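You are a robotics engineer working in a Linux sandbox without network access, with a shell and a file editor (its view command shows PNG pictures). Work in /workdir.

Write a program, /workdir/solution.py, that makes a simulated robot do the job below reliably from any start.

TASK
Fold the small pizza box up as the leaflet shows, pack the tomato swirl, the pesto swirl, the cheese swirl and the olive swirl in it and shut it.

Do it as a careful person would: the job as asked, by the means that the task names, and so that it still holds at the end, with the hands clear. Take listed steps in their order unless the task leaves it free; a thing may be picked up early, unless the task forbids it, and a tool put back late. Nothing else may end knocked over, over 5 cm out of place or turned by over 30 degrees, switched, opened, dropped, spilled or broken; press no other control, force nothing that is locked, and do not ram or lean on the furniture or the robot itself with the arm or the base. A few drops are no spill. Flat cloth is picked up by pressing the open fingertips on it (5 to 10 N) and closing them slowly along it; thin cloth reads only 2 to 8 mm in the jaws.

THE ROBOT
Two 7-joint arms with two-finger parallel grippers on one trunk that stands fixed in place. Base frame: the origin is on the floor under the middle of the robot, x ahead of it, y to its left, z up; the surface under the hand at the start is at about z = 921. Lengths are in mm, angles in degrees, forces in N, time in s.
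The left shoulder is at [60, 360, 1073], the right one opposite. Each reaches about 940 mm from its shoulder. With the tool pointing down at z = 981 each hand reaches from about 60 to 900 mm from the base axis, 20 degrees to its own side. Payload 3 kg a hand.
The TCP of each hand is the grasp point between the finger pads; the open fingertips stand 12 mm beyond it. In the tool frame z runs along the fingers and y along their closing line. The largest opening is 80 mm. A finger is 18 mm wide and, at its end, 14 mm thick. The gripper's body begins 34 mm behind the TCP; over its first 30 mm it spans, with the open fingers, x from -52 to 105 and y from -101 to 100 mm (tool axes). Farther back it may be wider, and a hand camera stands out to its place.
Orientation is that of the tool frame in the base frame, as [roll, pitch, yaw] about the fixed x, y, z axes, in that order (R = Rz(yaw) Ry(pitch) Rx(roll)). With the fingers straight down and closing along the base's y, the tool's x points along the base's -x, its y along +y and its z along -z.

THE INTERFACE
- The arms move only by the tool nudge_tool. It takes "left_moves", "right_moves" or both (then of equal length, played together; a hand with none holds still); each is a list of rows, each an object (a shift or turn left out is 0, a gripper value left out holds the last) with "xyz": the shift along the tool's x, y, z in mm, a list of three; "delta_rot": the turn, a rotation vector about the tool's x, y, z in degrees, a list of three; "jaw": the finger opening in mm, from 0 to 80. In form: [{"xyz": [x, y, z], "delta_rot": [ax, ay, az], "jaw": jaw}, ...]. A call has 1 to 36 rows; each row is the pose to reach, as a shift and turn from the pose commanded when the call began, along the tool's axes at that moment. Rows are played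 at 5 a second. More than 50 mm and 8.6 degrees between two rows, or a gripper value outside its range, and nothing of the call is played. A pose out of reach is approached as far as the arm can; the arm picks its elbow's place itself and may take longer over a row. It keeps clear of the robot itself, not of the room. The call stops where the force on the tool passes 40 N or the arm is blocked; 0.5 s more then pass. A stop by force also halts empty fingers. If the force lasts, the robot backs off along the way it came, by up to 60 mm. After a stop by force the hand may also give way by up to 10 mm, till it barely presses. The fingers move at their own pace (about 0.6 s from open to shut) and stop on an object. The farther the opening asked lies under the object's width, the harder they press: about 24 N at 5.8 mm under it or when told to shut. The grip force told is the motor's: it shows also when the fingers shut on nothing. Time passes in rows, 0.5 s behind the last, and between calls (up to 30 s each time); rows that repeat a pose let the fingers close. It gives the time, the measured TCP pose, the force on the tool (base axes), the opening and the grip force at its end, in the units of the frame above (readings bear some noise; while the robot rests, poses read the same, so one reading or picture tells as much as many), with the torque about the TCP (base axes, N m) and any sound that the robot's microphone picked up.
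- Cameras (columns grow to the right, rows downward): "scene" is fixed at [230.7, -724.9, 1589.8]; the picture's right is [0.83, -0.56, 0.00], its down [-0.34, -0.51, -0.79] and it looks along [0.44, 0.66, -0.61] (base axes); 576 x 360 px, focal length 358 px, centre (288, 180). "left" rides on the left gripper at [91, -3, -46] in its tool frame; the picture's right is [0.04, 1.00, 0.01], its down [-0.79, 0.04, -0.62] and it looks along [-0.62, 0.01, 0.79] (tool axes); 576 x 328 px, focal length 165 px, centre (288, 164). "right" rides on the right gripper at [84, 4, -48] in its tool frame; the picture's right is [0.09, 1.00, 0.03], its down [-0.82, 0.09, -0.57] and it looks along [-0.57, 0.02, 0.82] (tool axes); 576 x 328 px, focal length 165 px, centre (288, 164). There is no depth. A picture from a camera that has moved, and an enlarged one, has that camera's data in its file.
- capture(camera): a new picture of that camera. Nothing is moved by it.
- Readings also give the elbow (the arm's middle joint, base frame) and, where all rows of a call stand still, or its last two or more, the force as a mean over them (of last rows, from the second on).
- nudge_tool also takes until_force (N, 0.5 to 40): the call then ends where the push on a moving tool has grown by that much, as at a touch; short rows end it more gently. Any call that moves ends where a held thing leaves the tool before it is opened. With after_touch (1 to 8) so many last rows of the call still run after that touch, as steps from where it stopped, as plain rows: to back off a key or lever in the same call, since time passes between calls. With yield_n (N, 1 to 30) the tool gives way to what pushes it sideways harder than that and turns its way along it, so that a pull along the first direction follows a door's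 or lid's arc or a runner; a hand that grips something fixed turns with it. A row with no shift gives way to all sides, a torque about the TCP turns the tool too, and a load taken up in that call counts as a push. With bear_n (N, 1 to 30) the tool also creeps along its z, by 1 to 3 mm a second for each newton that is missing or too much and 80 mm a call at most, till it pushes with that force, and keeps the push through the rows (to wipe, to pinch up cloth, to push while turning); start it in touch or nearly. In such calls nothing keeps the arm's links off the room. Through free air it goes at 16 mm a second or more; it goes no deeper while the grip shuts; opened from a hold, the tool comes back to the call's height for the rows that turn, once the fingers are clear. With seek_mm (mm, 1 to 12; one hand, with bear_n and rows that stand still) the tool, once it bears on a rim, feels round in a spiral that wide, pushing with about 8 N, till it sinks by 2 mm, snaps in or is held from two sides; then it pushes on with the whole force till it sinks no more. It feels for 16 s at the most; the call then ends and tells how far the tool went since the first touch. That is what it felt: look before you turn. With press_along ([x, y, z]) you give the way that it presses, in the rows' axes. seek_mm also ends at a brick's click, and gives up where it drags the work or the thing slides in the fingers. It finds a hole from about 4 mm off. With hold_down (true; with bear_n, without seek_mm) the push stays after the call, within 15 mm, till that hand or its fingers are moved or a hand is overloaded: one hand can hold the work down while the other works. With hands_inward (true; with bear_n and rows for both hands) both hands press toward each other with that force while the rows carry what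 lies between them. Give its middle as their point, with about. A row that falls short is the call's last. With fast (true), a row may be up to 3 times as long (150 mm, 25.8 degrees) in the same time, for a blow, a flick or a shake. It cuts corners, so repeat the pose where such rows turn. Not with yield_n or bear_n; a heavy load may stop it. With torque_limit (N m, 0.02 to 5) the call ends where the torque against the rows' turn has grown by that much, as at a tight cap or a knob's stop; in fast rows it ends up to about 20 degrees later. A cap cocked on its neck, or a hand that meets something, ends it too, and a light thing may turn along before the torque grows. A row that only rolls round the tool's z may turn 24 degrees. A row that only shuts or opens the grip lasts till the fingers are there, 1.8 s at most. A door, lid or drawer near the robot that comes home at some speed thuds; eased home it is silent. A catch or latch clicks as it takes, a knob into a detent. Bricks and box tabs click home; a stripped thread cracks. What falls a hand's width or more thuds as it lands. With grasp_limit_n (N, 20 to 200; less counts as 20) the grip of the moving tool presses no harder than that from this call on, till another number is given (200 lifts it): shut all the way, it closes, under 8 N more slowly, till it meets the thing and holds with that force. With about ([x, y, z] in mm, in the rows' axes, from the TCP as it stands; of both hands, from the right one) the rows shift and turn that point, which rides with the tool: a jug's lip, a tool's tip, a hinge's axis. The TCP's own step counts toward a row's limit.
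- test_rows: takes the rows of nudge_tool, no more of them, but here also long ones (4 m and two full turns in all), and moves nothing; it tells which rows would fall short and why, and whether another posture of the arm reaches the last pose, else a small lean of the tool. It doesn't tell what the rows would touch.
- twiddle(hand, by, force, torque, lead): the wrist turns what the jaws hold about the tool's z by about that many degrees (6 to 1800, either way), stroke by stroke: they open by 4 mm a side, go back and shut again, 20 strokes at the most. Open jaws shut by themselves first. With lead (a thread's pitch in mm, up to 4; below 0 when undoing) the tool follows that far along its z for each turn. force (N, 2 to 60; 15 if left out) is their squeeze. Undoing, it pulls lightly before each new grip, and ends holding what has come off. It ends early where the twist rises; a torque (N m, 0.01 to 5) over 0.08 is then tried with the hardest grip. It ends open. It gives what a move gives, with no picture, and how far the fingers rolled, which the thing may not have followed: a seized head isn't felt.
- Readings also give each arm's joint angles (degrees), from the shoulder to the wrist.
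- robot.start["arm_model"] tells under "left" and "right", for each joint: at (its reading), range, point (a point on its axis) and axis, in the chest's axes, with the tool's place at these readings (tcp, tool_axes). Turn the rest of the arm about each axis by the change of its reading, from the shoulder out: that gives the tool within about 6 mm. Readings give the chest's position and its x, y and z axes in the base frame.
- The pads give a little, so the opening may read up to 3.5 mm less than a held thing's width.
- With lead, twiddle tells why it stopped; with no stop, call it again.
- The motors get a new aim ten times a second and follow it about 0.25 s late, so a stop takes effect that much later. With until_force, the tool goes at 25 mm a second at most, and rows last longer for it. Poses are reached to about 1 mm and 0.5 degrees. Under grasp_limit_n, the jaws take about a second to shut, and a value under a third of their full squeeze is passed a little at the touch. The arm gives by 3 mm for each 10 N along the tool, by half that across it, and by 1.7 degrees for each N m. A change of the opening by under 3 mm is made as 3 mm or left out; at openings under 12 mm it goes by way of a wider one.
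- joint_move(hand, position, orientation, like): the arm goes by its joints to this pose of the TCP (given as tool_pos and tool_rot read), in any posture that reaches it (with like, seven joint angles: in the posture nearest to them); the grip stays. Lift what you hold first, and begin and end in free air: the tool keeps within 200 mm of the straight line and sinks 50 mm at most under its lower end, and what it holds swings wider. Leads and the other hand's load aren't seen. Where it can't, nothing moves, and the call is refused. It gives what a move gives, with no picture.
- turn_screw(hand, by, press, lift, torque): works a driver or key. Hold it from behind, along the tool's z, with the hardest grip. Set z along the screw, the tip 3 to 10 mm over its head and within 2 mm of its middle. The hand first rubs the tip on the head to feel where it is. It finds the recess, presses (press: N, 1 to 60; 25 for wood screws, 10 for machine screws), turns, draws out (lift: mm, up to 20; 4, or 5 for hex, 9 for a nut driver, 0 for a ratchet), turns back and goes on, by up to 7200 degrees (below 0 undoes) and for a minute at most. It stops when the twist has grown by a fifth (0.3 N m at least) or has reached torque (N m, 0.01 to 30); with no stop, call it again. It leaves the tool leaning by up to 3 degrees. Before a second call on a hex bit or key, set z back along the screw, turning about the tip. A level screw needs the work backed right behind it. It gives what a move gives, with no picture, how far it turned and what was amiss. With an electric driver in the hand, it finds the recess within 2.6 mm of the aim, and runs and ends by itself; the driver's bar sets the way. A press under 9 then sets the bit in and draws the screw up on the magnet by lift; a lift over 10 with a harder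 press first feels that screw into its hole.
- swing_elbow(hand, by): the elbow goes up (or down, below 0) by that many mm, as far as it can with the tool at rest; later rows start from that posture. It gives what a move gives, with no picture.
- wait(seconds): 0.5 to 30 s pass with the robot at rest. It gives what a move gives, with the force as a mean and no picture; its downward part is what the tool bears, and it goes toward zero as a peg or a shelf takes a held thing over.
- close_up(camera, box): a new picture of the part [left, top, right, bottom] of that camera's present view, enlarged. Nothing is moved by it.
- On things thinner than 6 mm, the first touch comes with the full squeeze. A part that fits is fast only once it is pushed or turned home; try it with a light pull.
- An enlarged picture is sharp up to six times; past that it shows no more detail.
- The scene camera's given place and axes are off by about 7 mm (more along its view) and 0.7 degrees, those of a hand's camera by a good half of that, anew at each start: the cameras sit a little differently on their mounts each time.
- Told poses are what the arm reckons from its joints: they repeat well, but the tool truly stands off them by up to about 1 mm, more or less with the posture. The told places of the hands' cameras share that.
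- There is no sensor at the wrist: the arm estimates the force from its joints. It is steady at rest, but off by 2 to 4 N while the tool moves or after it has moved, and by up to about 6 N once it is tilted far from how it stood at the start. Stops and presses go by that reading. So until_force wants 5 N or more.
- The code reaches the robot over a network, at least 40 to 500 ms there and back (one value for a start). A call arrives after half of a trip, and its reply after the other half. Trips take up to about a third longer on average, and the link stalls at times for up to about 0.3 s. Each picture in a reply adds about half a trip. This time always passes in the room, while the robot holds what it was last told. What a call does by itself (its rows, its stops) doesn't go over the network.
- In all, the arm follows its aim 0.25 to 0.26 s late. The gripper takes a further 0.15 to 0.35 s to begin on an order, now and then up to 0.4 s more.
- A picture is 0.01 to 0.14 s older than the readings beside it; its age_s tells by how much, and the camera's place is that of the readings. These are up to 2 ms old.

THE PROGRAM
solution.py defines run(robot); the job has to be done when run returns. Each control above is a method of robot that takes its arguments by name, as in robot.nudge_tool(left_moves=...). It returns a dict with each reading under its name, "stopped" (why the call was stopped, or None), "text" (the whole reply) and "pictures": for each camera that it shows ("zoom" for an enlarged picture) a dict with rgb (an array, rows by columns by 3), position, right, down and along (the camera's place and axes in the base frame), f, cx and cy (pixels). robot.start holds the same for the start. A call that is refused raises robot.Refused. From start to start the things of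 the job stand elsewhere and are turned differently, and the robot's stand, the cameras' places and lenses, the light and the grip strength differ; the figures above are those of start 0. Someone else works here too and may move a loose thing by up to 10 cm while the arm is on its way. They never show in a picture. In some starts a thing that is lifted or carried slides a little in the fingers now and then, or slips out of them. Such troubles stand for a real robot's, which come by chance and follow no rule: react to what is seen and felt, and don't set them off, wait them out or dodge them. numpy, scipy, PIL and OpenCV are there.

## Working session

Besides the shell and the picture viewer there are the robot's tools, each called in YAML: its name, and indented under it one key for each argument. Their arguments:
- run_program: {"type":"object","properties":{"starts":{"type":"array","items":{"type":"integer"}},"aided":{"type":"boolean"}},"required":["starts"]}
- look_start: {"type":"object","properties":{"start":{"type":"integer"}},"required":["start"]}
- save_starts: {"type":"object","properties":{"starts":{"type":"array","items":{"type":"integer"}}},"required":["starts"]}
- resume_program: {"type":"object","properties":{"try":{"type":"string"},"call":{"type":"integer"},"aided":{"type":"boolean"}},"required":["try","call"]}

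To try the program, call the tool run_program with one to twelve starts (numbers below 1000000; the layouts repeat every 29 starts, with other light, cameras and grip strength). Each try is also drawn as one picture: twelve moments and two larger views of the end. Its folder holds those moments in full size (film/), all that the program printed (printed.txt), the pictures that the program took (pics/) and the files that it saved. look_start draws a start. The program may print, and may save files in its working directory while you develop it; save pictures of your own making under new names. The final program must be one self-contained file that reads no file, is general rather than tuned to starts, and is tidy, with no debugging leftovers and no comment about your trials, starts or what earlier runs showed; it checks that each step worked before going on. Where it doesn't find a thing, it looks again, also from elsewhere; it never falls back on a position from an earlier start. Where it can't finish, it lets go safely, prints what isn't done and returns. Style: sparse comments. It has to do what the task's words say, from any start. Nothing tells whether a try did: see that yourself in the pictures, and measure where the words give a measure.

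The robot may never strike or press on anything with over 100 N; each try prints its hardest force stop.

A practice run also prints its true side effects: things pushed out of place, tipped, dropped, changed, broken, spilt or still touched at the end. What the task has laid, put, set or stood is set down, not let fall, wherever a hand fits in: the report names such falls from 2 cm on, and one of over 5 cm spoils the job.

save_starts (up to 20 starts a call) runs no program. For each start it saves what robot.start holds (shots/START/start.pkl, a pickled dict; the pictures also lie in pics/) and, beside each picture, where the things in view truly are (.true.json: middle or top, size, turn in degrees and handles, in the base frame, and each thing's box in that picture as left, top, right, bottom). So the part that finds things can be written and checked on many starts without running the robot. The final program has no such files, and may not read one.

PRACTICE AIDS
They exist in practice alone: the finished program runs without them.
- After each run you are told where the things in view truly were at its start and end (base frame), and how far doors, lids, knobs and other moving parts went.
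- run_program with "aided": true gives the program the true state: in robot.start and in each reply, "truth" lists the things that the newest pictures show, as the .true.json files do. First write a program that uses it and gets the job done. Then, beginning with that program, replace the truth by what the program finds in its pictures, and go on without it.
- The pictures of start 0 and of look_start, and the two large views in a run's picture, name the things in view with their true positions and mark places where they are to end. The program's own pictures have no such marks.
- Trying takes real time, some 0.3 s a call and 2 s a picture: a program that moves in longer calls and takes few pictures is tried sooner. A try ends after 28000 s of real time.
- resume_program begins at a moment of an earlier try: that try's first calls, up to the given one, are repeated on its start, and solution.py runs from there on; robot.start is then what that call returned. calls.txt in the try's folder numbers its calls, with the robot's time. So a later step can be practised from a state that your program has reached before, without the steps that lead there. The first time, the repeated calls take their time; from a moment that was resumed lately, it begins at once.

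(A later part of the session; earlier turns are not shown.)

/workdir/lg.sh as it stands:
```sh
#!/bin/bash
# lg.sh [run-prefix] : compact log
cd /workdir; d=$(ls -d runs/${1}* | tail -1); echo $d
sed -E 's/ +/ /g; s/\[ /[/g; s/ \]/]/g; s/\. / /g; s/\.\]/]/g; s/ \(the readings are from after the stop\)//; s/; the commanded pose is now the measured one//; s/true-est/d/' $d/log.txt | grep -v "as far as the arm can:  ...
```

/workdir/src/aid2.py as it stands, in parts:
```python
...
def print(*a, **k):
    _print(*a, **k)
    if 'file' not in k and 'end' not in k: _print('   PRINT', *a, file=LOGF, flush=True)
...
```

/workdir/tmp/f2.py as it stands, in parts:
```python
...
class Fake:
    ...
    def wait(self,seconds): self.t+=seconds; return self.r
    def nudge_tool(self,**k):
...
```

View /workdir/tmp/v.png

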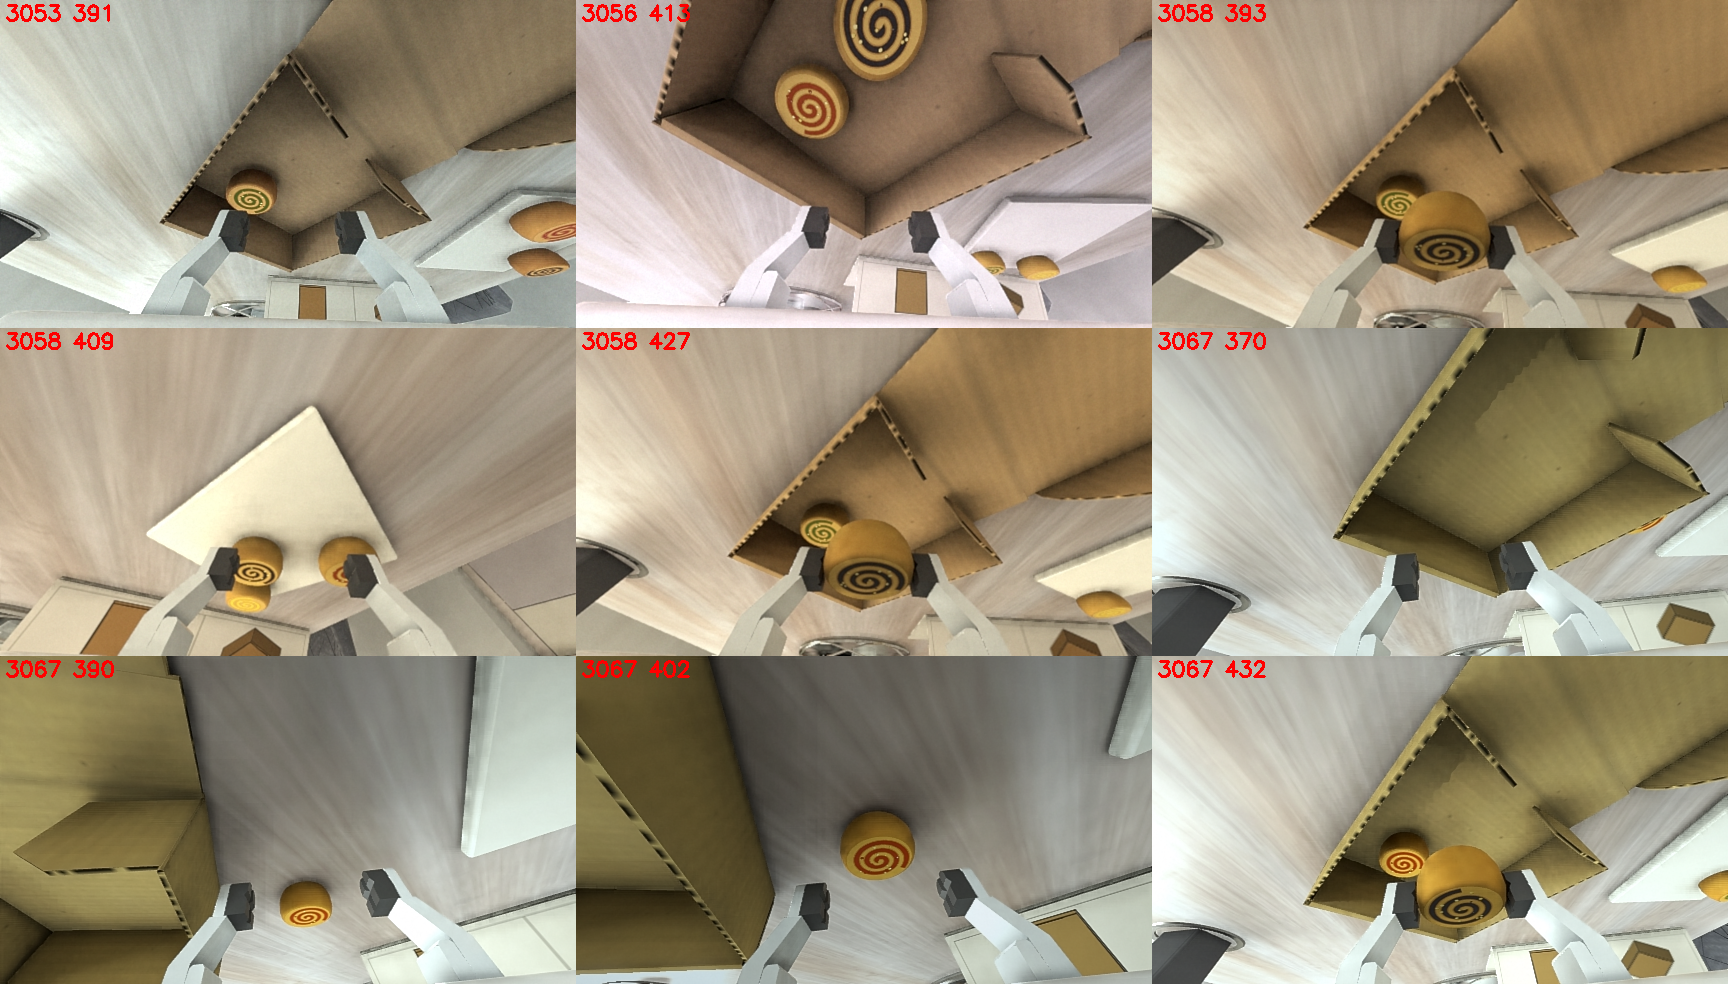

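```bash
cd /workdir; python3 - <<'E'
import glob,re,numpy as np
R=[]
for d in sorted(glob.glob('runs/09[3-9]*')+glob.glob('runs/10*')+glob.glob('runs/08*')):
    try: L=open(d+'/log.txt').read().split('\n')
    except: continue
    w=None
    for i,l in enumerate(L):
        m=re.search(r'hover \[(.*?)\]',l)
        if m: w=float(m[1].split()[3])
        m=re.search(r' grip (\S+) (\S+)',l)
        if m and w:
            ld=next((x for x in L[i:i+4] if ' load ' in x),'')
            k=re.search(r'load \[(.*?)\] \[(.*?)\] (\S+) (\S+)',ld)
            if k: R.append((d[5:],w,w-float(m[1]),float(m[2]),float(k[3]),w-float(k[4]) if k[4]!='|' else 0,float(k[2]),'left the tool' in L[i-1]))
print(len(R))
for r in R:
    if r[2]>4.3 or r[2]<2.8 or r[3]>2 or r[6]<45: print(r[0],np.round(r[1:7],1),r[7])
A=np.array([r[1:] for r in R],float)
print(np.percentile(A[:,1],(0,10,50,90,100)),np.percentile(A[:,2],(0,10,50,90,100)),np.percentile(A[:,3],(0,10,50,90,100)),np.std(A[:,2]-A[:,3])/1.41,A[:,-1].mean())
E
```

```text
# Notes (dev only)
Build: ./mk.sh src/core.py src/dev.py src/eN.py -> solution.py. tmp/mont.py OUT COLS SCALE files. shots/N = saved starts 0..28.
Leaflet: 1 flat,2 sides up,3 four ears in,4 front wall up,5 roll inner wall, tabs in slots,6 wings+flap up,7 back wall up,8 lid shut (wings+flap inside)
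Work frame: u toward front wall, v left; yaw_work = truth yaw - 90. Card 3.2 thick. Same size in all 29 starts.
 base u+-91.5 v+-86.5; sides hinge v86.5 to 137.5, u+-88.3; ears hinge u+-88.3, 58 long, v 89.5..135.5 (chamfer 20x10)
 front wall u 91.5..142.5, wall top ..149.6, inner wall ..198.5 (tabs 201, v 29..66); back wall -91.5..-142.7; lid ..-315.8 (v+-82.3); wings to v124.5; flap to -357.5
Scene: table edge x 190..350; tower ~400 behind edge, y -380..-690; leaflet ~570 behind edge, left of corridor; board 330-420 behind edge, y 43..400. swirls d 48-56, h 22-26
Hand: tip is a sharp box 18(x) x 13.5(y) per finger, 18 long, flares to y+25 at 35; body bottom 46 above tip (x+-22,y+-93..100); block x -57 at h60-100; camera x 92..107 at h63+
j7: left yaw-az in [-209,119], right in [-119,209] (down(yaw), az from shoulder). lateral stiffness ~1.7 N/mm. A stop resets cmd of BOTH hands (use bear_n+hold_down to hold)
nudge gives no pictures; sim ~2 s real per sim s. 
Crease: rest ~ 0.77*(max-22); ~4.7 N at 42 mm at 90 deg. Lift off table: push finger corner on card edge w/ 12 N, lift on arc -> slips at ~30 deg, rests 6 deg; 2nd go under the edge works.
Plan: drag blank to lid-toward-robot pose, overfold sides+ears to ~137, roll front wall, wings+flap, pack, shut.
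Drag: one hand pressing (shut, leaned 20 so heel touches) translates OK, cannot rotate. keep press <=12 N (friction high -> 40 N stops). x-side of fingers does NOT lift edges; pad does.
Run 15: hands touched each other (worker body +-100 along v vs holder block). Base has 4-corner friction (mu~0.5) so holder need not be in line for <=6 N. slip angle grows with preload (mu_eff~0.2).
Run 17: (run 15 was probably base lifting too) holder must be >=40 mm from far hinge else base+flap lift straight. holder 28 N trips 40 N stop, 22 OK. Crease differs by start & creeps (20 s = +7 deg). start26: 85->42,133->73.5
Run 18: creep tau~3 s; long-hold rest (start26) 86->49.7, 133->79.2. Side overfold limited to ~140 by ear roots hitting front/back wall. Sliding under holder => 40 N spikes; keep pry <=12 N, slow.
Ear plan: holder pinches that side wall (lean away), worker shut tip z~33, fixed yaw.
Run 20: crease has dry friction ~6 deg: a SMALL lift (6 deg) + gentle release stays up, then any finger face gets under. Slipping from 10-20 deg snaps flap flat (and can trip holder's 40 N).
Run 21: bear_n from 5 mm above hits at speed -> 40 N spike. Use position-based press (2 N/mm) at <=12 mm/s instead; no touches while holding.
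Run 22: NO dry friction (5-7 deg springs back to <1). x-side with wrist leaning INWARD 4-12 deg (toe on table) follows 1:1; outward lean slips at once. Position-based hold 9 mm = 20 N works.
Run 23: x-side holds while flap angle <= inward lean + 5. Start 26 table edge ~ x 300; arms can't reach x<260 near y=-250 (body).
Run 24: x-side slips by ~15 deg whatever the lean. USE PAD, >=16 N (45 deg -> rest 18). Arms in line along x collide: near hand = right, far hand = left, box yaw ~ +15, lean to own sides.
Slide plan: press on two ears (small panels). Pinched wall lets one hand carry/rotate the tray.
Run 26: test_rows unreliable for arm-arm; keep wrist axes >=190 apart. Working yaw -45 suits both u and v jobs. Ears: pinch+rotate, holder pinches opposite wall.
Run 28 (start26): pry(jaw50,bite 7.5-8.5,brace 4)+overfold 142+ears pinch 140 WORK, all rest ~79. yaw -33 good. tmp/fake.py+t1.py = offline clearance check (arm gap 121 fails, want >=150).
Run 29: crease is stiff to ~7 deg then nearly constant moment -> hinges yield one after another (front wall, wall top, inner). Front wall passes between splayed sides (98) and swings ears in -> hold side upright, pull contact outward before inner wall goes below level.
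Run 31: holder lifts tray 14 so pad gets chain edge high -> works. Roll OK; unheld side's ear got dragged to 106 and popped back at 13 N (improve). 'held thing left the tool' stops occur while jaws close on springy card -> ignore.
118
093_start2940 [53.   5.1  1.   1.   4.9 89.5] False
093_start2946 [51.9  4.4  1.3  1.1  4.4 92.7] True
099_start3019 [50.4  4.6  1.2  1.3  4.6 95.8] True
099_start3021 [53.4  3.4  0.5  0.   3.4  0. ] False
099_start3023 [ 55.1   3.9   8.2   1.1   3.4 100. ] True
099_start3023 [56.   4.8  1.   1.   4.8 98. ] True
099_start3030 [50.3  4.7  1.4  1.5  4.7 95.9] True
099_start3030 [50.2  4.4  0.9  1.2  4.4 90.4] True
099_start3034 [56.   3.3  0.1  0.   3.   3.4] False
099_start3035 [53.1  4.3  0.6  1.4  4.3 95.7] True
099_start3035 [53.2  2.5  1.   0.5  3.2 97.9] False
099_start3040 [53.9  4.4  1.1  1.4  4.4 85.5] True
099_start3042 [53.8  5.   0.9  1.3  5.  81.8] True
102_start3046 [50.1  4.7  1.7  1.4  4.7 96.8] True
102_start3046 [50.6  4.5  1.2  1.5  4.5 75. ] True
102_start3047 [49.4  2.8  0.9  0.9  3.  97.9] False
102_start3053 [57.1  3.1  0.1  0.2  3.5 34. ] True
102_start3053 [57.1  4.9  1.1  1.2  4.9 73.1] False
102_start3055 [53.9  4.8  1.2  1.1  4.8 92.1] True
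102_start3055 [54.1  5.   0.3  1.4  5.  89.7] False
102_start3055 [54.2  4.7  1.5  1.4  5.1 83.3] True
102_start3056 [53.4  3.4  0.7  0.1  3.4  0. ] True
102_start3058 [53.7  3.7  1.2  0.3  3.7 32.1] True
102_start3058 [54.   4.7  0.5  1.2  4.7 36. ] False
102_start3067 [48.9  2.9  0.8  0.1  3.1  3.8] True
102_start3067 [49.   5.   1.2  1.5  5.  93.8] False
[2.5  3.1  3.5  4.53 5.1 ] [0.  0.3 0.9 1.3 8.2] [0.  0.4 0.8 1.4 1.6] 0.5555971329081849 0.6694915254237288
```

```bash
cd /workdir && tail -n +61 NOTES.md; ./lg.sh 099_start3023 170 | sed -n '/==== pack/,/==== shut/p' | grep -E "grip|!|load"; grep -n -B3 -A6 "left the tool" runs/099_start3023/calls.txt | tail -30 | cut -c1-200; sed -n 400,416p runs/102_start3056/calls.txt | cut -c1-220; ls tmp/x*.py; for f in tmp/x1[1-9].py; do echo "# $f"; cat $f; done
```

```text
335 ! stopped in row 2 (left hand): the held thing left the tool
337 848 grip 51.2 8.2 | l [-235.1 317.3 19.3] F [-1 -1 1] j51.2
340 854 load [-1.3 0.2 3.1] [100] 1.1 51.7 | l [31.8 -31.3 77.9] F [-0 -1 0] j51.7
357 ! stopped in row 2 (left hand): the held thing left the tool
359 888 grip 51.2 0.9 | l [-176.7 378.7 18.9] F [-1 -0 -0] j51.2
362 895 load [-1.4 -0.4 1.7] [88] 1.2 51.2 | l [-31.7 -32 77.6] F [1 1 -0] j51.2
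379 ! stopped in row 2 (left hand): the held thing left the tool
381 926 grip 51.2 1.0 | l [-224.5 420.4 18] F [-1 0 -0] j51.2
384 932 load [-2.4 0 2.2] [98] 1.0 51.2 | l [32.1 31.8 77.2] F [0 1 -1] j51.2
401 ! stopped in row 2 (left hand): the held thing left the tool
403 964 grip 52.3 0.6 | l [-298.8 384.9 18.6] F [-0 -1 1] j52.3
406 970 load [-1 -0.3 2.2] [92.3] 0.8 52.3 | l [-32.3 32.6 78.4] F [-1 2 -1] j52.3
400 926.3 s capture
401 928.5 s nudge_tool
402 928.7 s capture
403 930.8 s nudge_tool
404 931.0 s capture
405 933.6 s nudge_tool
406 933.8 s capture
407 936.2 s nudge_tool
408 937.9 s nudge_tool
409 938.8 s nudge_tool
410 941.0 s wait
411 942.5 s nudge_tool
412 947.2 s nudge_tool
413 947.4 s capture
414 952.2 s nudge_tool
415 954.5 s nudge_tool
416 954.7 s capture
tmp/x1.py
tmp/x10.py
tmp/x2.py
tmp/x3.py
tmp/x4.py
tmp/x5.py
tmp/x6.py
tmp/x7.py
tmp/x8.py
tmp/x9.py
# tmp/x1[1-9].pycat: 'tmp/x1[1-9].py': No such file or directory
```

```bash
cd /workdir
grep -h -E "left the tool" runs/*/log.txt runs/*/printed.txt 2>/dev/null | cut -c1-250 | sed -E 's/^[0-9]+ +//' | sort | uniq -c | sort -rn | head -5; for d in runs/051*; do echo $d; grep -iE "grip|jaw|open" $d/printed.txt | head -14 | cut -c1-200; done; cat tmp/x9.py | head -30
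```

```text
     86 ! stopped in row 2 (left hand): the held thing left the tool; the commanded pose is now the measured one
     11 ! stopped in row 1 (left hand): the held thing left the tool; the commanded pose is now the measured one
      5 ! stopped in row 3 (right hand): the held thing left the tool; the commanded pose is now the measured one
      3 ! stopped in row 6 (right hand): the held thing left the tool; the commanded pose is now the measured one
      3 ! stopped in row 4 (left hand): the held thing left the tool; the commanded pose is now the measured one
runs/051_start2902
che grip 1 49.0 open 48.1 grip 0.5 [-2.2  0.7 -0.5] None
che up 49.0 open 48.1 grip 0.1 [-1.2  0.   0. ] None
che down 49.0 open 48.1 grip 0.2 [-1.5 -0.5 -0.3] None
oli grip 1 49.0 open 48.1 grip 0.6 [-1.6 -0.2 -1. ] None
oli up 49.0 open 48.2 grip 0.7 [-0.8  0.4 -1.4] None
oli down 49.0 open 48.2 grip 0.6 [-1.5 -0.2 -0.3] None
runs/051_start2908
tom grip 20 56.0 open 36.0 grip 17.5 [-1.5 -0.2  0.1] None
tom up 56.0 open 0.0 grip 26.7 [-0.1  2.2  0.6] None
tom down 56.0 open 0.0 grip 26.2 [1.  2.  0.6] stopped in row 8 (left hand): the force on the tool passed its limit at 132 N (the readings are from after the stop); the commanded pose is now the measu
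pes grip 20 56.0 open 41.3 grip 12.4 [0.  0.6 0.9] None
pes up 56.0 open 0.0 grip 26.4 [-0.4  2.3  0. ] None
pes down 56.0 open 0.0 grip 26.6 [-0.8  1.4 -0.5] stopped in row 8 (left hand): the force on the tool passed its limit at 62 N (the readings are from after the stop); the commanded pose is now the mea
runs/051_start2910
oli grip 3 53.0 open 48.8 grip 1.3 [1.  0.  1.6] None
oli up 53.0 open 48.8 grip 1.3 [2.1 0.3 1.3] None
oli down 53.0 open 48.8 grip 1.3 [ 0.9 -0.4  2.5] None
che grip 3 53.0 open 50.0 grip 0.5 [ 1.8 -0.6  2. ] stopped in row 6 (left hand): the held thing left the tool; the commanded pose is now the measured one
che up 53.0 open 50.0 grip 0.5 [ 1.6 -0.3  0.6] None
che down 53.0 open 50.0 grip 1.3 [ 1.  -0.8  2.3] None
runs/051_start2915
runs/051_start2926
runs/051_start2928
oli grip 6 54.0 open 48.5 grip 1.1 [ 0.1  0.7 -0.4] None
oli up 54.0 open 48.5 grip 2.1 [-0.1 -0.4 -0.2] None
oli down 54.0 open 48.5 grip 1.8 [ 1.7 -0.1 -0.1] None
tom grip 6 54.0 open 48.1 grip 1.1 [-0.3 -0.9 -0.6] stopped in row 6 (left hand): the held thing left the tool; the commanded pose is now the measured one
tom up 54.0 open 48.1 grip 1.6 [-0.5 -0.9  0.8] None
tom down 54.0 open 48.1 grip 1.9 [-0.6 -0.1 -0.2] None

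def run(robot):
    self = Job(robot); g = self.rig; s, t = 'left', 'right'; self.focus, self.high = 0, 220
    def rec(a):
        F = g.force(s) @ self.box.R
        self.robot.capture(camera='scene'); T = self.robot.fresh
        _log(self, a, F.round(1), *['%s %.0f' % (AB[c], T[TN[c]]['now']) for c in ('back', 'lid', 'right back ear', 'left back ear') if TN[c] in T])
    self.lift_lid(s); rec('free')
    self.work(t, [(*g.cmd[t], 28)] * 5 + [self.wall_grip(t, 62, 33)], mm=20)
    self.pinch(t)
    self.work(s, [self.lifted(s, 240), self.on_lid(s, (-325, 0, 265)), self.on_lid(s, (-325, 0, 95))], mm=35)
    _save(self, 'behind'); rec('behind')
    for A in ((30, 35, 40, 45), (50, 55, 60)):
        self.work(s, [self.on_lid(s, lid_point(a, 173) - 14 * ray(118)) for a in A], mm=22); rec(A[-1])
    for a0 in range(65, 120, 9):
        self.work(s, [self.on_lid(s, lid_point(a, np.interp(a, [75, 92, 108, 125], [158, 140, 135, 86]))) for a in range(a0, a0 + 9, 3)], mm=22); rec(a0 + 6)
```

```bash
cd /workdir && cat > solution.py <<'E'
def run(robot):
    def show(r): return '%.2f:%s/%s' % (r['time_s'] - t0, r.get('left_opening'), r.get('left_gripper_force'))
    r = robot.start
    for jaw in (50, 47, 64, 48.5, 64, 48.5, 58, 48.5, 64, 50, 50, 50, 64, 56):
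        t0 = r['time_s']
        r = robot.nudge_tool(left_moves=[dict(xyz=[0.02, 0, 0], jaw=jaw)])
        out = [show(r), str(r['stopped'])[:60]]
        for _ in range(5):
            r = robot.capture(camera='scene'); out.append(show(r))
        r = robot.wait(seconds=1); out.append(show(r))
        print(jaw, *out)
E
```

```text
(no output)
```

resume_program:
  try: "102_start3056"
  call: 407
  aided: true

```text
start 3056: the program crashed; ended at 938 s after 2 calls; force stops 0; side effects: bm plunger on the floor; swirl pesto is still touched; picture: runs/103_start3056/film.png
truly, at the start (base frame, mm): small pizza box middle [706.0, -202.0, 921.0], turned 121.0 degrees; tomato swirl middle [776.0, 222.0, 943.0], turned -111.0 degrees; small pizza box inside top [704.0, -203.0, 922.0], turned 121.0 degrees; pesto swirl middle [858.0, 227.0, 943.0], turned 54.0 degrees; cheese swirl middle [846.0, 320.0, 943.0], turned -61.0 degrees; olive swirl middle [720.0, 280.0, 943.0], turned 130.0 degrees; small pizza box right back ear middle [548.0, -166.0, 921.0], turned to 0.0 degrees (shut 90.0, open 0.0); small pizza box back wall middle [606.0, -262.0, 921.0], turned to -0.0 degrees (shut 90.0, open 0.0); small pizza box right lid wing middle [454.0, -235.0, 921.0], turned to 0.0 degrees (shut 90.0, open 0.0); small pizza box right side middle [648.0, -106.0, 921.0], turned to 0.0 degrees (shut 90.0, open 0.0); small pizza box lid middle [510.0, -320.0, 921.0], turned to 0.0 degrees (shut 90.0, open 0.0); small serving board middle [798.0, 269.0, 926.0], turned -75.0 degrees; small pizza box left back ear middle [664.0, -358.0, 921.0], turned to 0.0 degrees (shut 90.0, open 0.0); small pizza box right front ear middle [749.0, -45.0, 921.0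], turned to -0.0 degrees (shut 90.0, open 0.0); small pizza box left lid wing middle [560.0, -409.0, 921.0], turned to 0.0 degrees (shut 90.0, open 0.0); small pizza box lid flap middle [418.0, -376.0, 921.0], turned to 0.0 degrees (shut 90.0, open 0.0)
truly, at the end (base frame, mm): small pizza box middle [660.0, -31.0, 921.0], turned 57.0 degrees; tomato swirl middle [670.0, -75.0, 934.0], turned -87.0 degrees; small pizza box inside top [659.0, -30.0, 922.0], turned 57.0 degrees; pesto swirl middle [858.0, 226.0, 943.0], turned 54.0 degrees; cheese swirl middle [846.0, 320.0, 943.0], turned -61.0 degrees; olive swirl middle [616.0, -40.0, 934.0], turned 149.0 degrees; small serving board middle [798.0, 269.0, 926.0], turned -75.0 degrees; box leaflet middle [1036.0, 237.0, 1052.0], turned -89.0 degrees; small pizza box right side middle [707.0, 42.0, 947.0], turned to 89.1 degrees (shut 90.0, open 0.0); small pizza box right front ear middle [766.0, -31.0, 947.0], turned to 89.6 degrees (shut 90.0, open 0.0); small pizza box right back ear middle [621.0, 65.0, 947.0], turned to 97.5 degrees (shut 90.0, open 0.0); small pizza box inner wall middle [731.0, -77.0, 947.0], turned to 91.8 degrees (shut 90.0, open 0.0); small pizza box wall top middle [734.0, -79.0, 972.0], turned to 87.4 degrees (shut 90.0, open 0.0); small pizza box front wall middle [737.0, -81.0, 947.0], turned to 89.4 degrees (shut 90.0, open 0.0); pop-up socket tower middle [768.0, -529.0, 984.0], slid to 160.0 (shut 0.0, open -6.0); small pizza box left side middle [613.0, -103.0, 947.0], turned to 89.2 degrees (shut 90.0, open 0.0)
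truly, parts that move: small pizza box right back ear turns from 90 (shut) to 0 (open) degrees: 0 at the start, -6.3 to 167.5 on the way, 97.5 at the end; small pizza box back wall turns from 90 (shut) to 0 (open) degrees: -0 at the start, -0.2 to 18.3 on the way, 2.9 at the end; small pizza box right lid wing turns from 90 (shut) to 0 (open) degrees: 0 at the start, 0 to 161.9 on the way, 94.9 at the end; small pizza box right side turns from 90 (shut) to 0 (open) degrees: 0 at the start, 0 to 137.6 on the way, 89.1 at the end; small pizza box lid turns from 90 (shut) to 0 (open) degrees: 0 at the start, -2.5 to 0 on the way, -1.2 at the end; small pizza box left back ear turns from 90 (shut) to 0 (open) degrees: 0 at the start, -6.9 to 165.7 on the way, 96.4 at the end; small pizza box right front ear turns from 90 (shut) to 0 (open) degrees: -0 at the start, -6.3 to 147.5 on the way, 89.6 at the end; small pizza box left lid wing turns from 90 (shut) to 0 (open) degrees: 0 at the start, 0 to 159.2 on the way, 93.5 at the end
Traceback (most recent call last):
  File "solution.py", line 9, in run
    r = robot.capture(camera='scene'); out.append(show(r))
                                                  ~~~~^^^
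  File "solution.py", line 2, in show
    def show(r): return '%.2f:%s/%s' % (r['time_s'] - t0, r.get('left_opening'), r.get('left_gripper_force'))
                                        ~^^^^^^^^^^
KeyError: 'time_s'
```

```bash
cd /workdir && cat > solution.py <<'E'
def run(robot):
    def show(r): return '%.2f:%s/%s' % (r['time_s'] - t0, r.get('left_opening'), r.get('left_gripper_force'))
    r = robot.start
    k = 1
    def trial(jaws):
        nonlocal r, t0, k
        for jaw in jaws:
            t0 = r['time_s']; k = -k
            r = robot.nudge_tool(left_moves=[dict(xyz=[0, 0, 0.3 * k], jaw=jaw)])
            out = [show(r), str(r['stopped'])[:16]]
            for _ in range(3):
                r = robot.wait(seconds=.5); out.append(show(r))
            print(jaw, *out)
    t0 = 0
    trial((50, 47, 64, 48.5, 64, 48.5, 56, 48.5, 56, 48.5, 64, 52, 48.5, 64))
    r = robot.nudge_tool(left_moves=[dict(xyz=[0, 0, -45])]); print('air')
    trial((50, 47, 64, 50, 64, 50, 56, 50, 54, 50))
E
```

```text
(no output)
```

resume_program:
  try: "102_start3056"
  call: 407
  aided: true

```text
start 3056: the program ran to its end; ended at 1056 s after 97 calls; force stops 0; side effects: bm plunger on the floor; picture: runs/104_start3056/film.png
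truly, at the start (base frame, mm): small pizza box middle [706.0, -202.0, 921.0], turned 121.0 degrees; tomato swirl middle [776.0, 222.0, 943.0], turned -111.0 degrees; small pizza box inside top [704.0, -203.0, 922.0], turned 121.0 degrees; pesto swirl middle [858.0, 227.0, 943.0], turned 54.0 degrees; cheese swirl middle [846.0, 320.0, 943.0], turned -61.0 degrees; olive swirl middle [720.0, 280.0, 943.0], turned 130.0 degrees; small pizza box right back ear middle [548.0, -166.0, 921.0], turned to 0.0 degrees (shut 90.0, open 0.0); small pizza box back wall middle [606.0, -262.0, 921.0], turned to -0.0 degrees (shut 90.0, open 0.0); small pizza box right lid wing middle [454.0, -235.0, 921.0], turned to 0.0 degrees (shut 90.0, open 0.0); small pizza box right side middle [648.0, -106.0, 921.0], turned to 0.0 degrees (shut 90.0, open 0.0); small pizza box lid middle [510.0, -320.0, 921.0], turned to 0.0 degrees (shut 90.0, open 0.0); small serving board middle [798.0, 269.0, 926.0], turned -75.0 degrees; small pizza box left back ear middle [664.0, -358.0, 921.0], turned to 0.0 degrees (shut 90.0, open 0.0); small pizza box right front ear middle [749.0, -45.0, 921.0], turned to -0.0 degrees (shut 90.0, open 0.0); small pizza box left lid wing middle [560.0, -409.0, 921.0], turned to 0.0 degrees (shut 90.0, open 0.0); small pizza box lid flap middle [418.0, -376.0, 921.0], turned to 0.0 degrees (shut 90.0, open 0.0)
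truly, at the end (base frame, mm): small pizza box middle [660.0, -31.0, 921.0], turned 57.0 degrees; tomato swirl middle [670.0, -75.0, 934.0], turned -87.0 degrees; small pizza box inside top [659.0, -30.0, 922.0], turned 57.0 degrees; pesto swirl middle [858.0, 226.0, 943.0], turned 55.0 degrees; cheese swirl middle [846.0, 320.0, 943.0], turned -61.0 degrees; olive swirl middle [616.0, -40.0, 934.0], turned 149.0 degrees; small serving board middle [798.0, 269.0, 926.0], turned -75.0 degrees; box leaflet middle [1036.0, 237.0, 1052.0], turned -89.0 degrees; small pizza box right side middle [707.0, 42.0, 947.0], turned to 89.1 degrees (shut 90.0, open 0.0); small pizza box right back ear middle [621.0, 65.0, 947.0], turned to 97.5 degrees (shut 90.0, open 0.0); small pizza box wall top middle [734.0, -79.0, 972.0], turned to 87.4 degrees (shut 90.0, open 0.0); small pizza box inner wall middle [731.0, -77.0, 947.0], turned to 91.8 degrees (shut 90.0, open 0.0); small pizza box front wall middle [737.0, -81.0, 947.0], turned to 89.4 degrees (shut 90.0, open 0.0); pop-up socket tower middle [768.0, -529.0, 984.0], slid to 160.0 (shut 0.0, open -6.0); small pizza box left side middle [613.0, -103.0, 947.0], turned to 89.2 degrees (shut 90.0, open 0.0); small pizza box right lid wing middle [509.0, 163.0, 946.0], turned to 94.9 degrees (shut 90.0, open 0.0)
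truly, parts that move: small pizza box right back ear turns from 90 (shut) to 0 (open) degrees: 0 at the start, 0 to 97.5 on the way, 97.5 at the end; small pizza box back wall turns from 90 (shut) to 0 (open) degrees: -0 at the start, -0 to -0 on the way, -0 at the end; small pizza box right lid wing turns from 90 (shut) to 0 (open) degrees: 0 at the start, 0 to 94.9 on the way, 94.9 at the end; small pizza box right side turns from 90 (shut) to 0 (open) degrees: 0 at the start, 0 to 89.1 on the way, 89.1 at the end; small pizza box lid turns from 90 (shut) to 0 (open) degrees: 0 at the start, 0 to 0 on the way, 0 at the end; small pizza box left back ear turns from 90 (shut) to 0 (open) degrees: 0 at the start, 0 to 0 on the way, 0 at the end; small pizza box right front ear turns from 90 (shut) to 0 (open) degrees: -0 at the start, -0 to -0 on the way, -0 at the end; small pizza box left lid wing turns from 90 (shut) to 0 (open) degrees: 0 at the start, 0 to 0 on the way, 0 at the end
50 1.30:50.0/0.2 None 2.50:50.0/1.2 3.70:50.0/1.1 4.90:50.0/0.9
47 1.40:46.5/2.0 stopped in row 1 2.60:46.5/2.0 3.80:46.5/2.5 5.00:46.5/1.8
64 1.30:63.5/0.1 None 2.40:63.5/0.1 3.60:63.5/0.1 4.80:63.5/0.0
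48.5 1.50:41.2/9.6 stopped in row 1 2.70:48.8/0.8 3.90:48.8/1.1 5.10:48.8/0.1
64 1.30:63.8/0.0 None 2.50:63.8/0.0 3.70:63.8/0.2 4.90:63.8/0.1
48.5 1.20:47.0/1.6 stopped in row 1 2.40:47.0/1.0 3.60:47.0/0.8 4.80:47.0/0.5
56 1.30:56.0/0.1 None 2.50:56.0/0.2 3.70:56.0/0.0 4.80:56.0/0.1
48.5 1.50:48.2/0.8 stopped in row 1 2.70:48.2/0.6 3.90:48.2/0.7 5.00:48.2/0.6
56 1.30:56.2/0.0 None 2.50:56.2/0.1 3.70:56.2/0.0 4.90:56.2/0.0
48.5 1.50:48.5/0.8 stopped in row 1 2.70:48.5/0.6 3.90:48.5/0.1 5.10:48.5/0.6
64 1.30:64.5/0.1 None 2.40:64.5/0.0 3.60:64.5/0.0 4.80:64.5/0.3
52 1.30:52.5/0.1 None 2.50:52.5/0.0 3.70:52.5/0.1 4.90:52.5/0.2
48.5 1.50:48.5/0.2 stopped in row 1 2.70:48.5/0.7 3.90:48.5/0.7 5.10:48.5/0.8
64 1.30:63.5/0.0 None 2.50:63.5/0.1 3.70:63.5/0.1 4.90:63.5/0.0
air
50 2.10:49.5/0.1 None 3.30:49.5/0.1 4.50:49.5/0.1 5.70:49.5/0.1
47 1.40:46.5/0.1 None 2.50:46.5/0.0 3.70:46.5/0.0 4.90:46.5/0.0
64 1.30:63.5/0.0 None 2.50:63.5/0.1 3.70:63.5/0.1 4.90:63.5/0.0
50 1.10:49.5/0.0 None 2.30:49.5/0.1 3.50:49.5/0.0 4.70:49.5/0.1
64 1.30:63.5/0.0 None 2.50:63.5/0.2 3.70:63.5/0.0 4.80:63.5/0.1
50 1.30:49.5/0.1 None 2.50:49.5/0.1 3.70:49.5/0.0 4.90:49.5/0.2
56 1.30:55.5/0.1 None 2.50:55.5/0.1 3.70:55.5/0.1 4.90:55.5/0.0
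50 1.10:49.5/0.1 None 2.30:49.5/0.1 3.50:49.5/0.0 4.60:49.5/0.1
54 1.30:53.5/0.2 None 2.50:53.5/0.1 3.70:53.5/0.0 4.90:53.5/0.1
50 1.40:49.5/0.2 None 2.60:49.5/0.0 3.80:49.5/0.1 5.00:49.5/0.1
```

```bash
cd /workdir && cat > solution.py <<'E'
import numpy as np
def run(robot):
    def show(r): return '%s/%s F%s%s' % (r['left_opening'], r['left_gripper_force'], np.round(r['left_force'][2], 1), '!' if r['stopped'] else '')
    def go(y=0, z=0, jaw=None, mm=3):
        n = max(1, int(np.ceil(np.hypot(y, z) / mm)))
        return robot.nudge_tool(left_moves=[dict(xyz=[0, y * i / n, z * i / n], **({} if jaw is None else {'jaw': jaw})) for i in range(1, n + 1)])
    def where():
        t = robot.capture(camera='left')['truth']; t = t.get('things', t) if isinstance(t, dict) else t
        x = [x for x in t if 'pesto' in x['name']][0]
        return {k: x[k] for k in x if k in ('centre', 'size', 'tilt')}
    print(where())
    for jaw, y in ((48.5, 0), (48.5, 1.5), (48.5, -3), (47, 1.5), (47, 2), (48.5, -2)):
        go(z=-22, mm=10); go(y=y, jaw=jaw); out = [show(robot.wait(seconds=.5))]
        for _ in range(4): out.append(show(go(z=5.5)))
        out.append(where()['centre'])
        out.append(show(go(z=-40, mm=15))); out.append(show(robot.wait(seconds=4))); out.append(where())
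        go(z=40, mm=8); go(jaw=62); robot.wait(seconds=.5)
        print(jaw, y, *out)
    go(z=-60, mm=20)
E
```

```text
(no output)
```

resume_program:
  try: "102_start3056"
  call: 407
  aided: true

```text
start 3056: the program ran to its end; ended at 1056 s after 86 calls; force stops 0; side effects: bm plunger on the floor; swirl pesto broken; picture: runs/105_start3056/film.png
truly, at the start (base frame, mm): small pizza box middle [706.0, -202.0, 921.0], turned 121.0 degrees; tomato swirl middle [776.0, 222.0, 943.0], turned -111.0 degrees; small pizza box inside top [704.0, -203.0, 922.0], turned 121.0 degrees; pesto swirl middle [858.0, 227.0, 943.0], turned 54.0 degrees; cheese swirl middle [846.0, 320.0, 943.0], turned -61.0 degrees; olive swirl middle [720.0, 280.0, 943.0], turned 130.0 degrees; small pizza box right back ear middle [548.0, -166.0, 921.0], turned to 0.0 degrees (shut 90.0, open 0.0); small pizza box back wall middle [606.0, -262.0, 921.0], turned to -0.0 degrees (shut 90.0, open 0.0); small pizza box right lid wing middle [454.0, -235.0, 921.0], turned to 0.0 degrees (shut 90.0, open 0.0); small pizza box right side middle [648.0, -106.0, 921.0], turned to 0.0 degrees (shut 90.0, open 0.0); small pizza box lid middle [510.0, -320.0, 921.0], turned to 0.0 degrees (shut 90.0, open 0.0); small serving board middle [798.0, 269.0, 926.0], turned -75.0 degrees; small pizza box left back ear middle [664.0, -358.0, 921.0], turned to 0.0 degrees (shut 90.0, open 0.0); small pizza box right front ear middle [749.0, -45.0, 921.0], turned to -0.0 degrees (shut 90.0, open 0.0); small pizza box left lid wing middle [560.0, -409.0, 921.0], turned to 0.0 degrees (shut 90.0, open 0.0); small pizza box lid flap middle [418.0, -376.0, 921.0], turned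 to 0.0 degrees (shut 90.0, open 0.0)
truly, at the end (base frame, mm): small pizza box middle [660.0, -31.0, 921.0], turned 57.0 degrees; tomato swirl middle [670.0, -75.0, 934.0], turned -87.0 degrees; small pizza box inside top [659.0, -30.0, 922.0], turned 57.0 degrees; pesto swirl middle [861.0, 256.0, 941.0], turned 57.0 degrees; cheese swirl middle [846.0, 320.0, 943.0], turned -61.0 degrees; olive swirl middle [616.0, -40.0, 934.0], turned 149.0 degrees; small serving board middle [798.0, 269.0, 926.0], turned -75.0 degrees; box leaflet middle [1036.0, 237.0, 1052.0], turned -89.0 degrees; small pizza box right side middle [707.0, 42.0, 947.0], turned to 89.1 degrees (shut 90.0, open 0.0); small pizza box right back ear middle [621.0, 65.0, 947.0], turned to 97.5 degrees (shut 90.0, open 0.0); small pizza box wall top middle [734.0, -79.0, 972.0], turned to 87.4 degrees (shut 90.0, open 0.0); small pizza box inner wall middle [731.0, -77.0, 947.0], turned to 91.8 degrees (shut 90.0, open 0.0); small pizza box front wall middle [737.0, -81.0, 947.0], turned to 89.4 degrees (shut 90.0, open 0.0); pop-up socket tower middle [768.0, -529.0, 984.0], slid to 160.0 (shut 0.0, open -6.0); small pizza box left side middle [613.0, -103.0, 947.0], turned to 89.2 degrees (shut 90.0, open 0.0); small pizza box right lid wing middle [509.0, 163.0, 946.0], turned to 94.9 degrees (shut 90.0, open 0.0)
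truly, parts that move: small pizza box right back ear turns from 90 (shut) to 0 (open) degrees: 0 at the start, 0 to 97.5 on the way, 97.5 at the end; small pizza box back wall turns from 90 (shut) to 0 (open) degrees: -0 at the start, -0 to -0 on the way, -0 at the end; small pizza box right lid wing turns from 90 (shut) to 0 (open) degrees: 0 at the start, 0 to 94.9 on the way, 94.9 at the end; small pizza box right side turns from 90 (shut) to 0 (open) degrees: 0 at the start, 0 to 89.1 on the way, 89.1 at the end; small pizza box lid turns from 90 (shut) to 0 (open) degrees: 0 at the start, 0 to 0 on the way, 0 at the end; small pizza box left back ear turns from 90 (shut) to 0 (open) degrees: 0 at the start, 0 to 0 on the way, 0 at the end; small pizza box right front ear turns from 90 (shut) to 0 (open) degrees: -0 at the start, -0 to -0 on the way, -0 at the end; small pizza box left lid wing turns from 90 (shut) to 0 (open) degrees: 0 at the start, 0 to 0 on the way, 0 at the end
{'centre': [858.0, 227.0, 943.0], 'size': [52.0, 52.0, 23.0], 'tilt': 0}
48.5 0 48.0/0.1 F0.3 48.0/0.1 F1.0 48.0/0.0 F2.8 48.2/0.6 F5.0 48.5/2.3 F7.4 [860.0, 226.0, 943.0] 48.2/1.2 F-1.1 48.2/0.6 F-0.8 {'centre': [851.0, 228.0, 981.0], 'size': [52.0, 52.0, 23.0], 'tilt': 1}
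48.5 1.5 48.2/0.0 F0.3 48.2/0.0 F1.1 48.2/0.0 F1.5 48.5/0.3 F3.3 48.8/2.3 F6.8 [862.0, 228.0, 943.0] 48.2/0.1 F0.5 48.2/0.1 F0.9 {'centre': [849.0, 230.0, 943.0], 'size': [52.0, 52.0, 23.0], 'tilt': 0}
48.5 -3 48.8/0.0 F0.5 48.8/0.0 F2.8 48.8/0.1 F5.7 48.8/0.1 F8.9 48.8/0.0 F12.3 [852.0, 229.0, 940.0] 48.8/0.1 F0.9 48.8/0.0 F1.0 {'centre': [852.0, 230.0, 941.0], 'size': [52.0, 52.0, 23.0], 'tilt': 1}
47 1.5 46.8/0.0 F0.1 46.8/0.0 F1.3 46.8/0.0 F1.8 46.5/0.0 F6.9 46.8/0.1 F13.2 [856.0, 233.0, 939.0] 46.8/0.1 F0.4 46.8/0.2 F0.7 {'centre': [855.0, 233.0, 941.0], 'size': [52.0, 52.0, 23.0], 'tilt': 1}
47 2 46.8/0.0 F0.5 46.8/0.1 F1.6 46.8/0.0 F2.9 46.8/0.2 F7.5 46.8/0.0 F6.8 [859.0, 240.0, 939.0] 46.8/0.2 F-0.2 46.8/0.1 F-0.1 {'centre': [857.0, 241.0, 941.0], 'size': [52.0, 52.0, 23.0], 'tilt': 1}
48.5 -2 48.8/0.1 F1.1 48.8/0.1 F2.2 48.8/0.1 F2.4 48.8/0.3 F6.7 48.8/0.0 F12.8 [860.0, 249.0, 939.0] 48.8/0.0 F-0.8 48.8/0.1 F-0.6 {'centre': [859.0, 250.0, 941.0], 'size': [52.0, 52.0, 23.0], 'tilt': 1}
```

```bash
cd /workdir
cat > solution.py <<'E'
import numpy as np
def run(robot):
    def go(y=0, z=0, jaw=None, mm=3):
        n = max(1, int(np.ceil(np.hypot(y, z) / mm)))
        return robot.nudge_tool(left_moves=[dict(xyz=[0, y * i / n, z * i / n], **({} if jaw is None else {'jaw': jaw})) for i in range(1, n + 1)])
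    def where():
        t = robot.capture(camera='left')['truth']; t = t.get('things', t) if isinstance(t, dict) else t
        x = [x for x in t if 'pesto' in x['name']][0]
        return x['centre'][2], x['tilt']
    for jaw in (52.5, 52, 51.5, 51, 50.5, 50, 49.5):
        out, F = [], []
        for wide in (3.5, 12, 3.5, 12, 3.5):
            t0 = go(jaw=jaw + wide)['time_s']; r = go(jaw=jaw)
            W = [robot.wait(seconds=.5) for _ in range(2)]; F += [w['left_gripper_force'] for w in W]
            out.append('%.1fs %s/%s%s>%s' % (r['time_s'] - t0, r['left_opening'], r['left_gripper_force'], '!' if r['stopped'] else '', W[-1]['left_opening']))
        go(z=-12, mm=15); go(y=25, mm=25); go(y=-25, mm=25); robot.wait(seconds=3)
        print(jaw, *out, '| F %.2f max %.1f' % (np.mean(F), max(F)), where(), sep='  ')
        go(z=12, mm=6)
    go(jaw=64); go(z=-60, mm=20)
E
```

```text
(no output)
```

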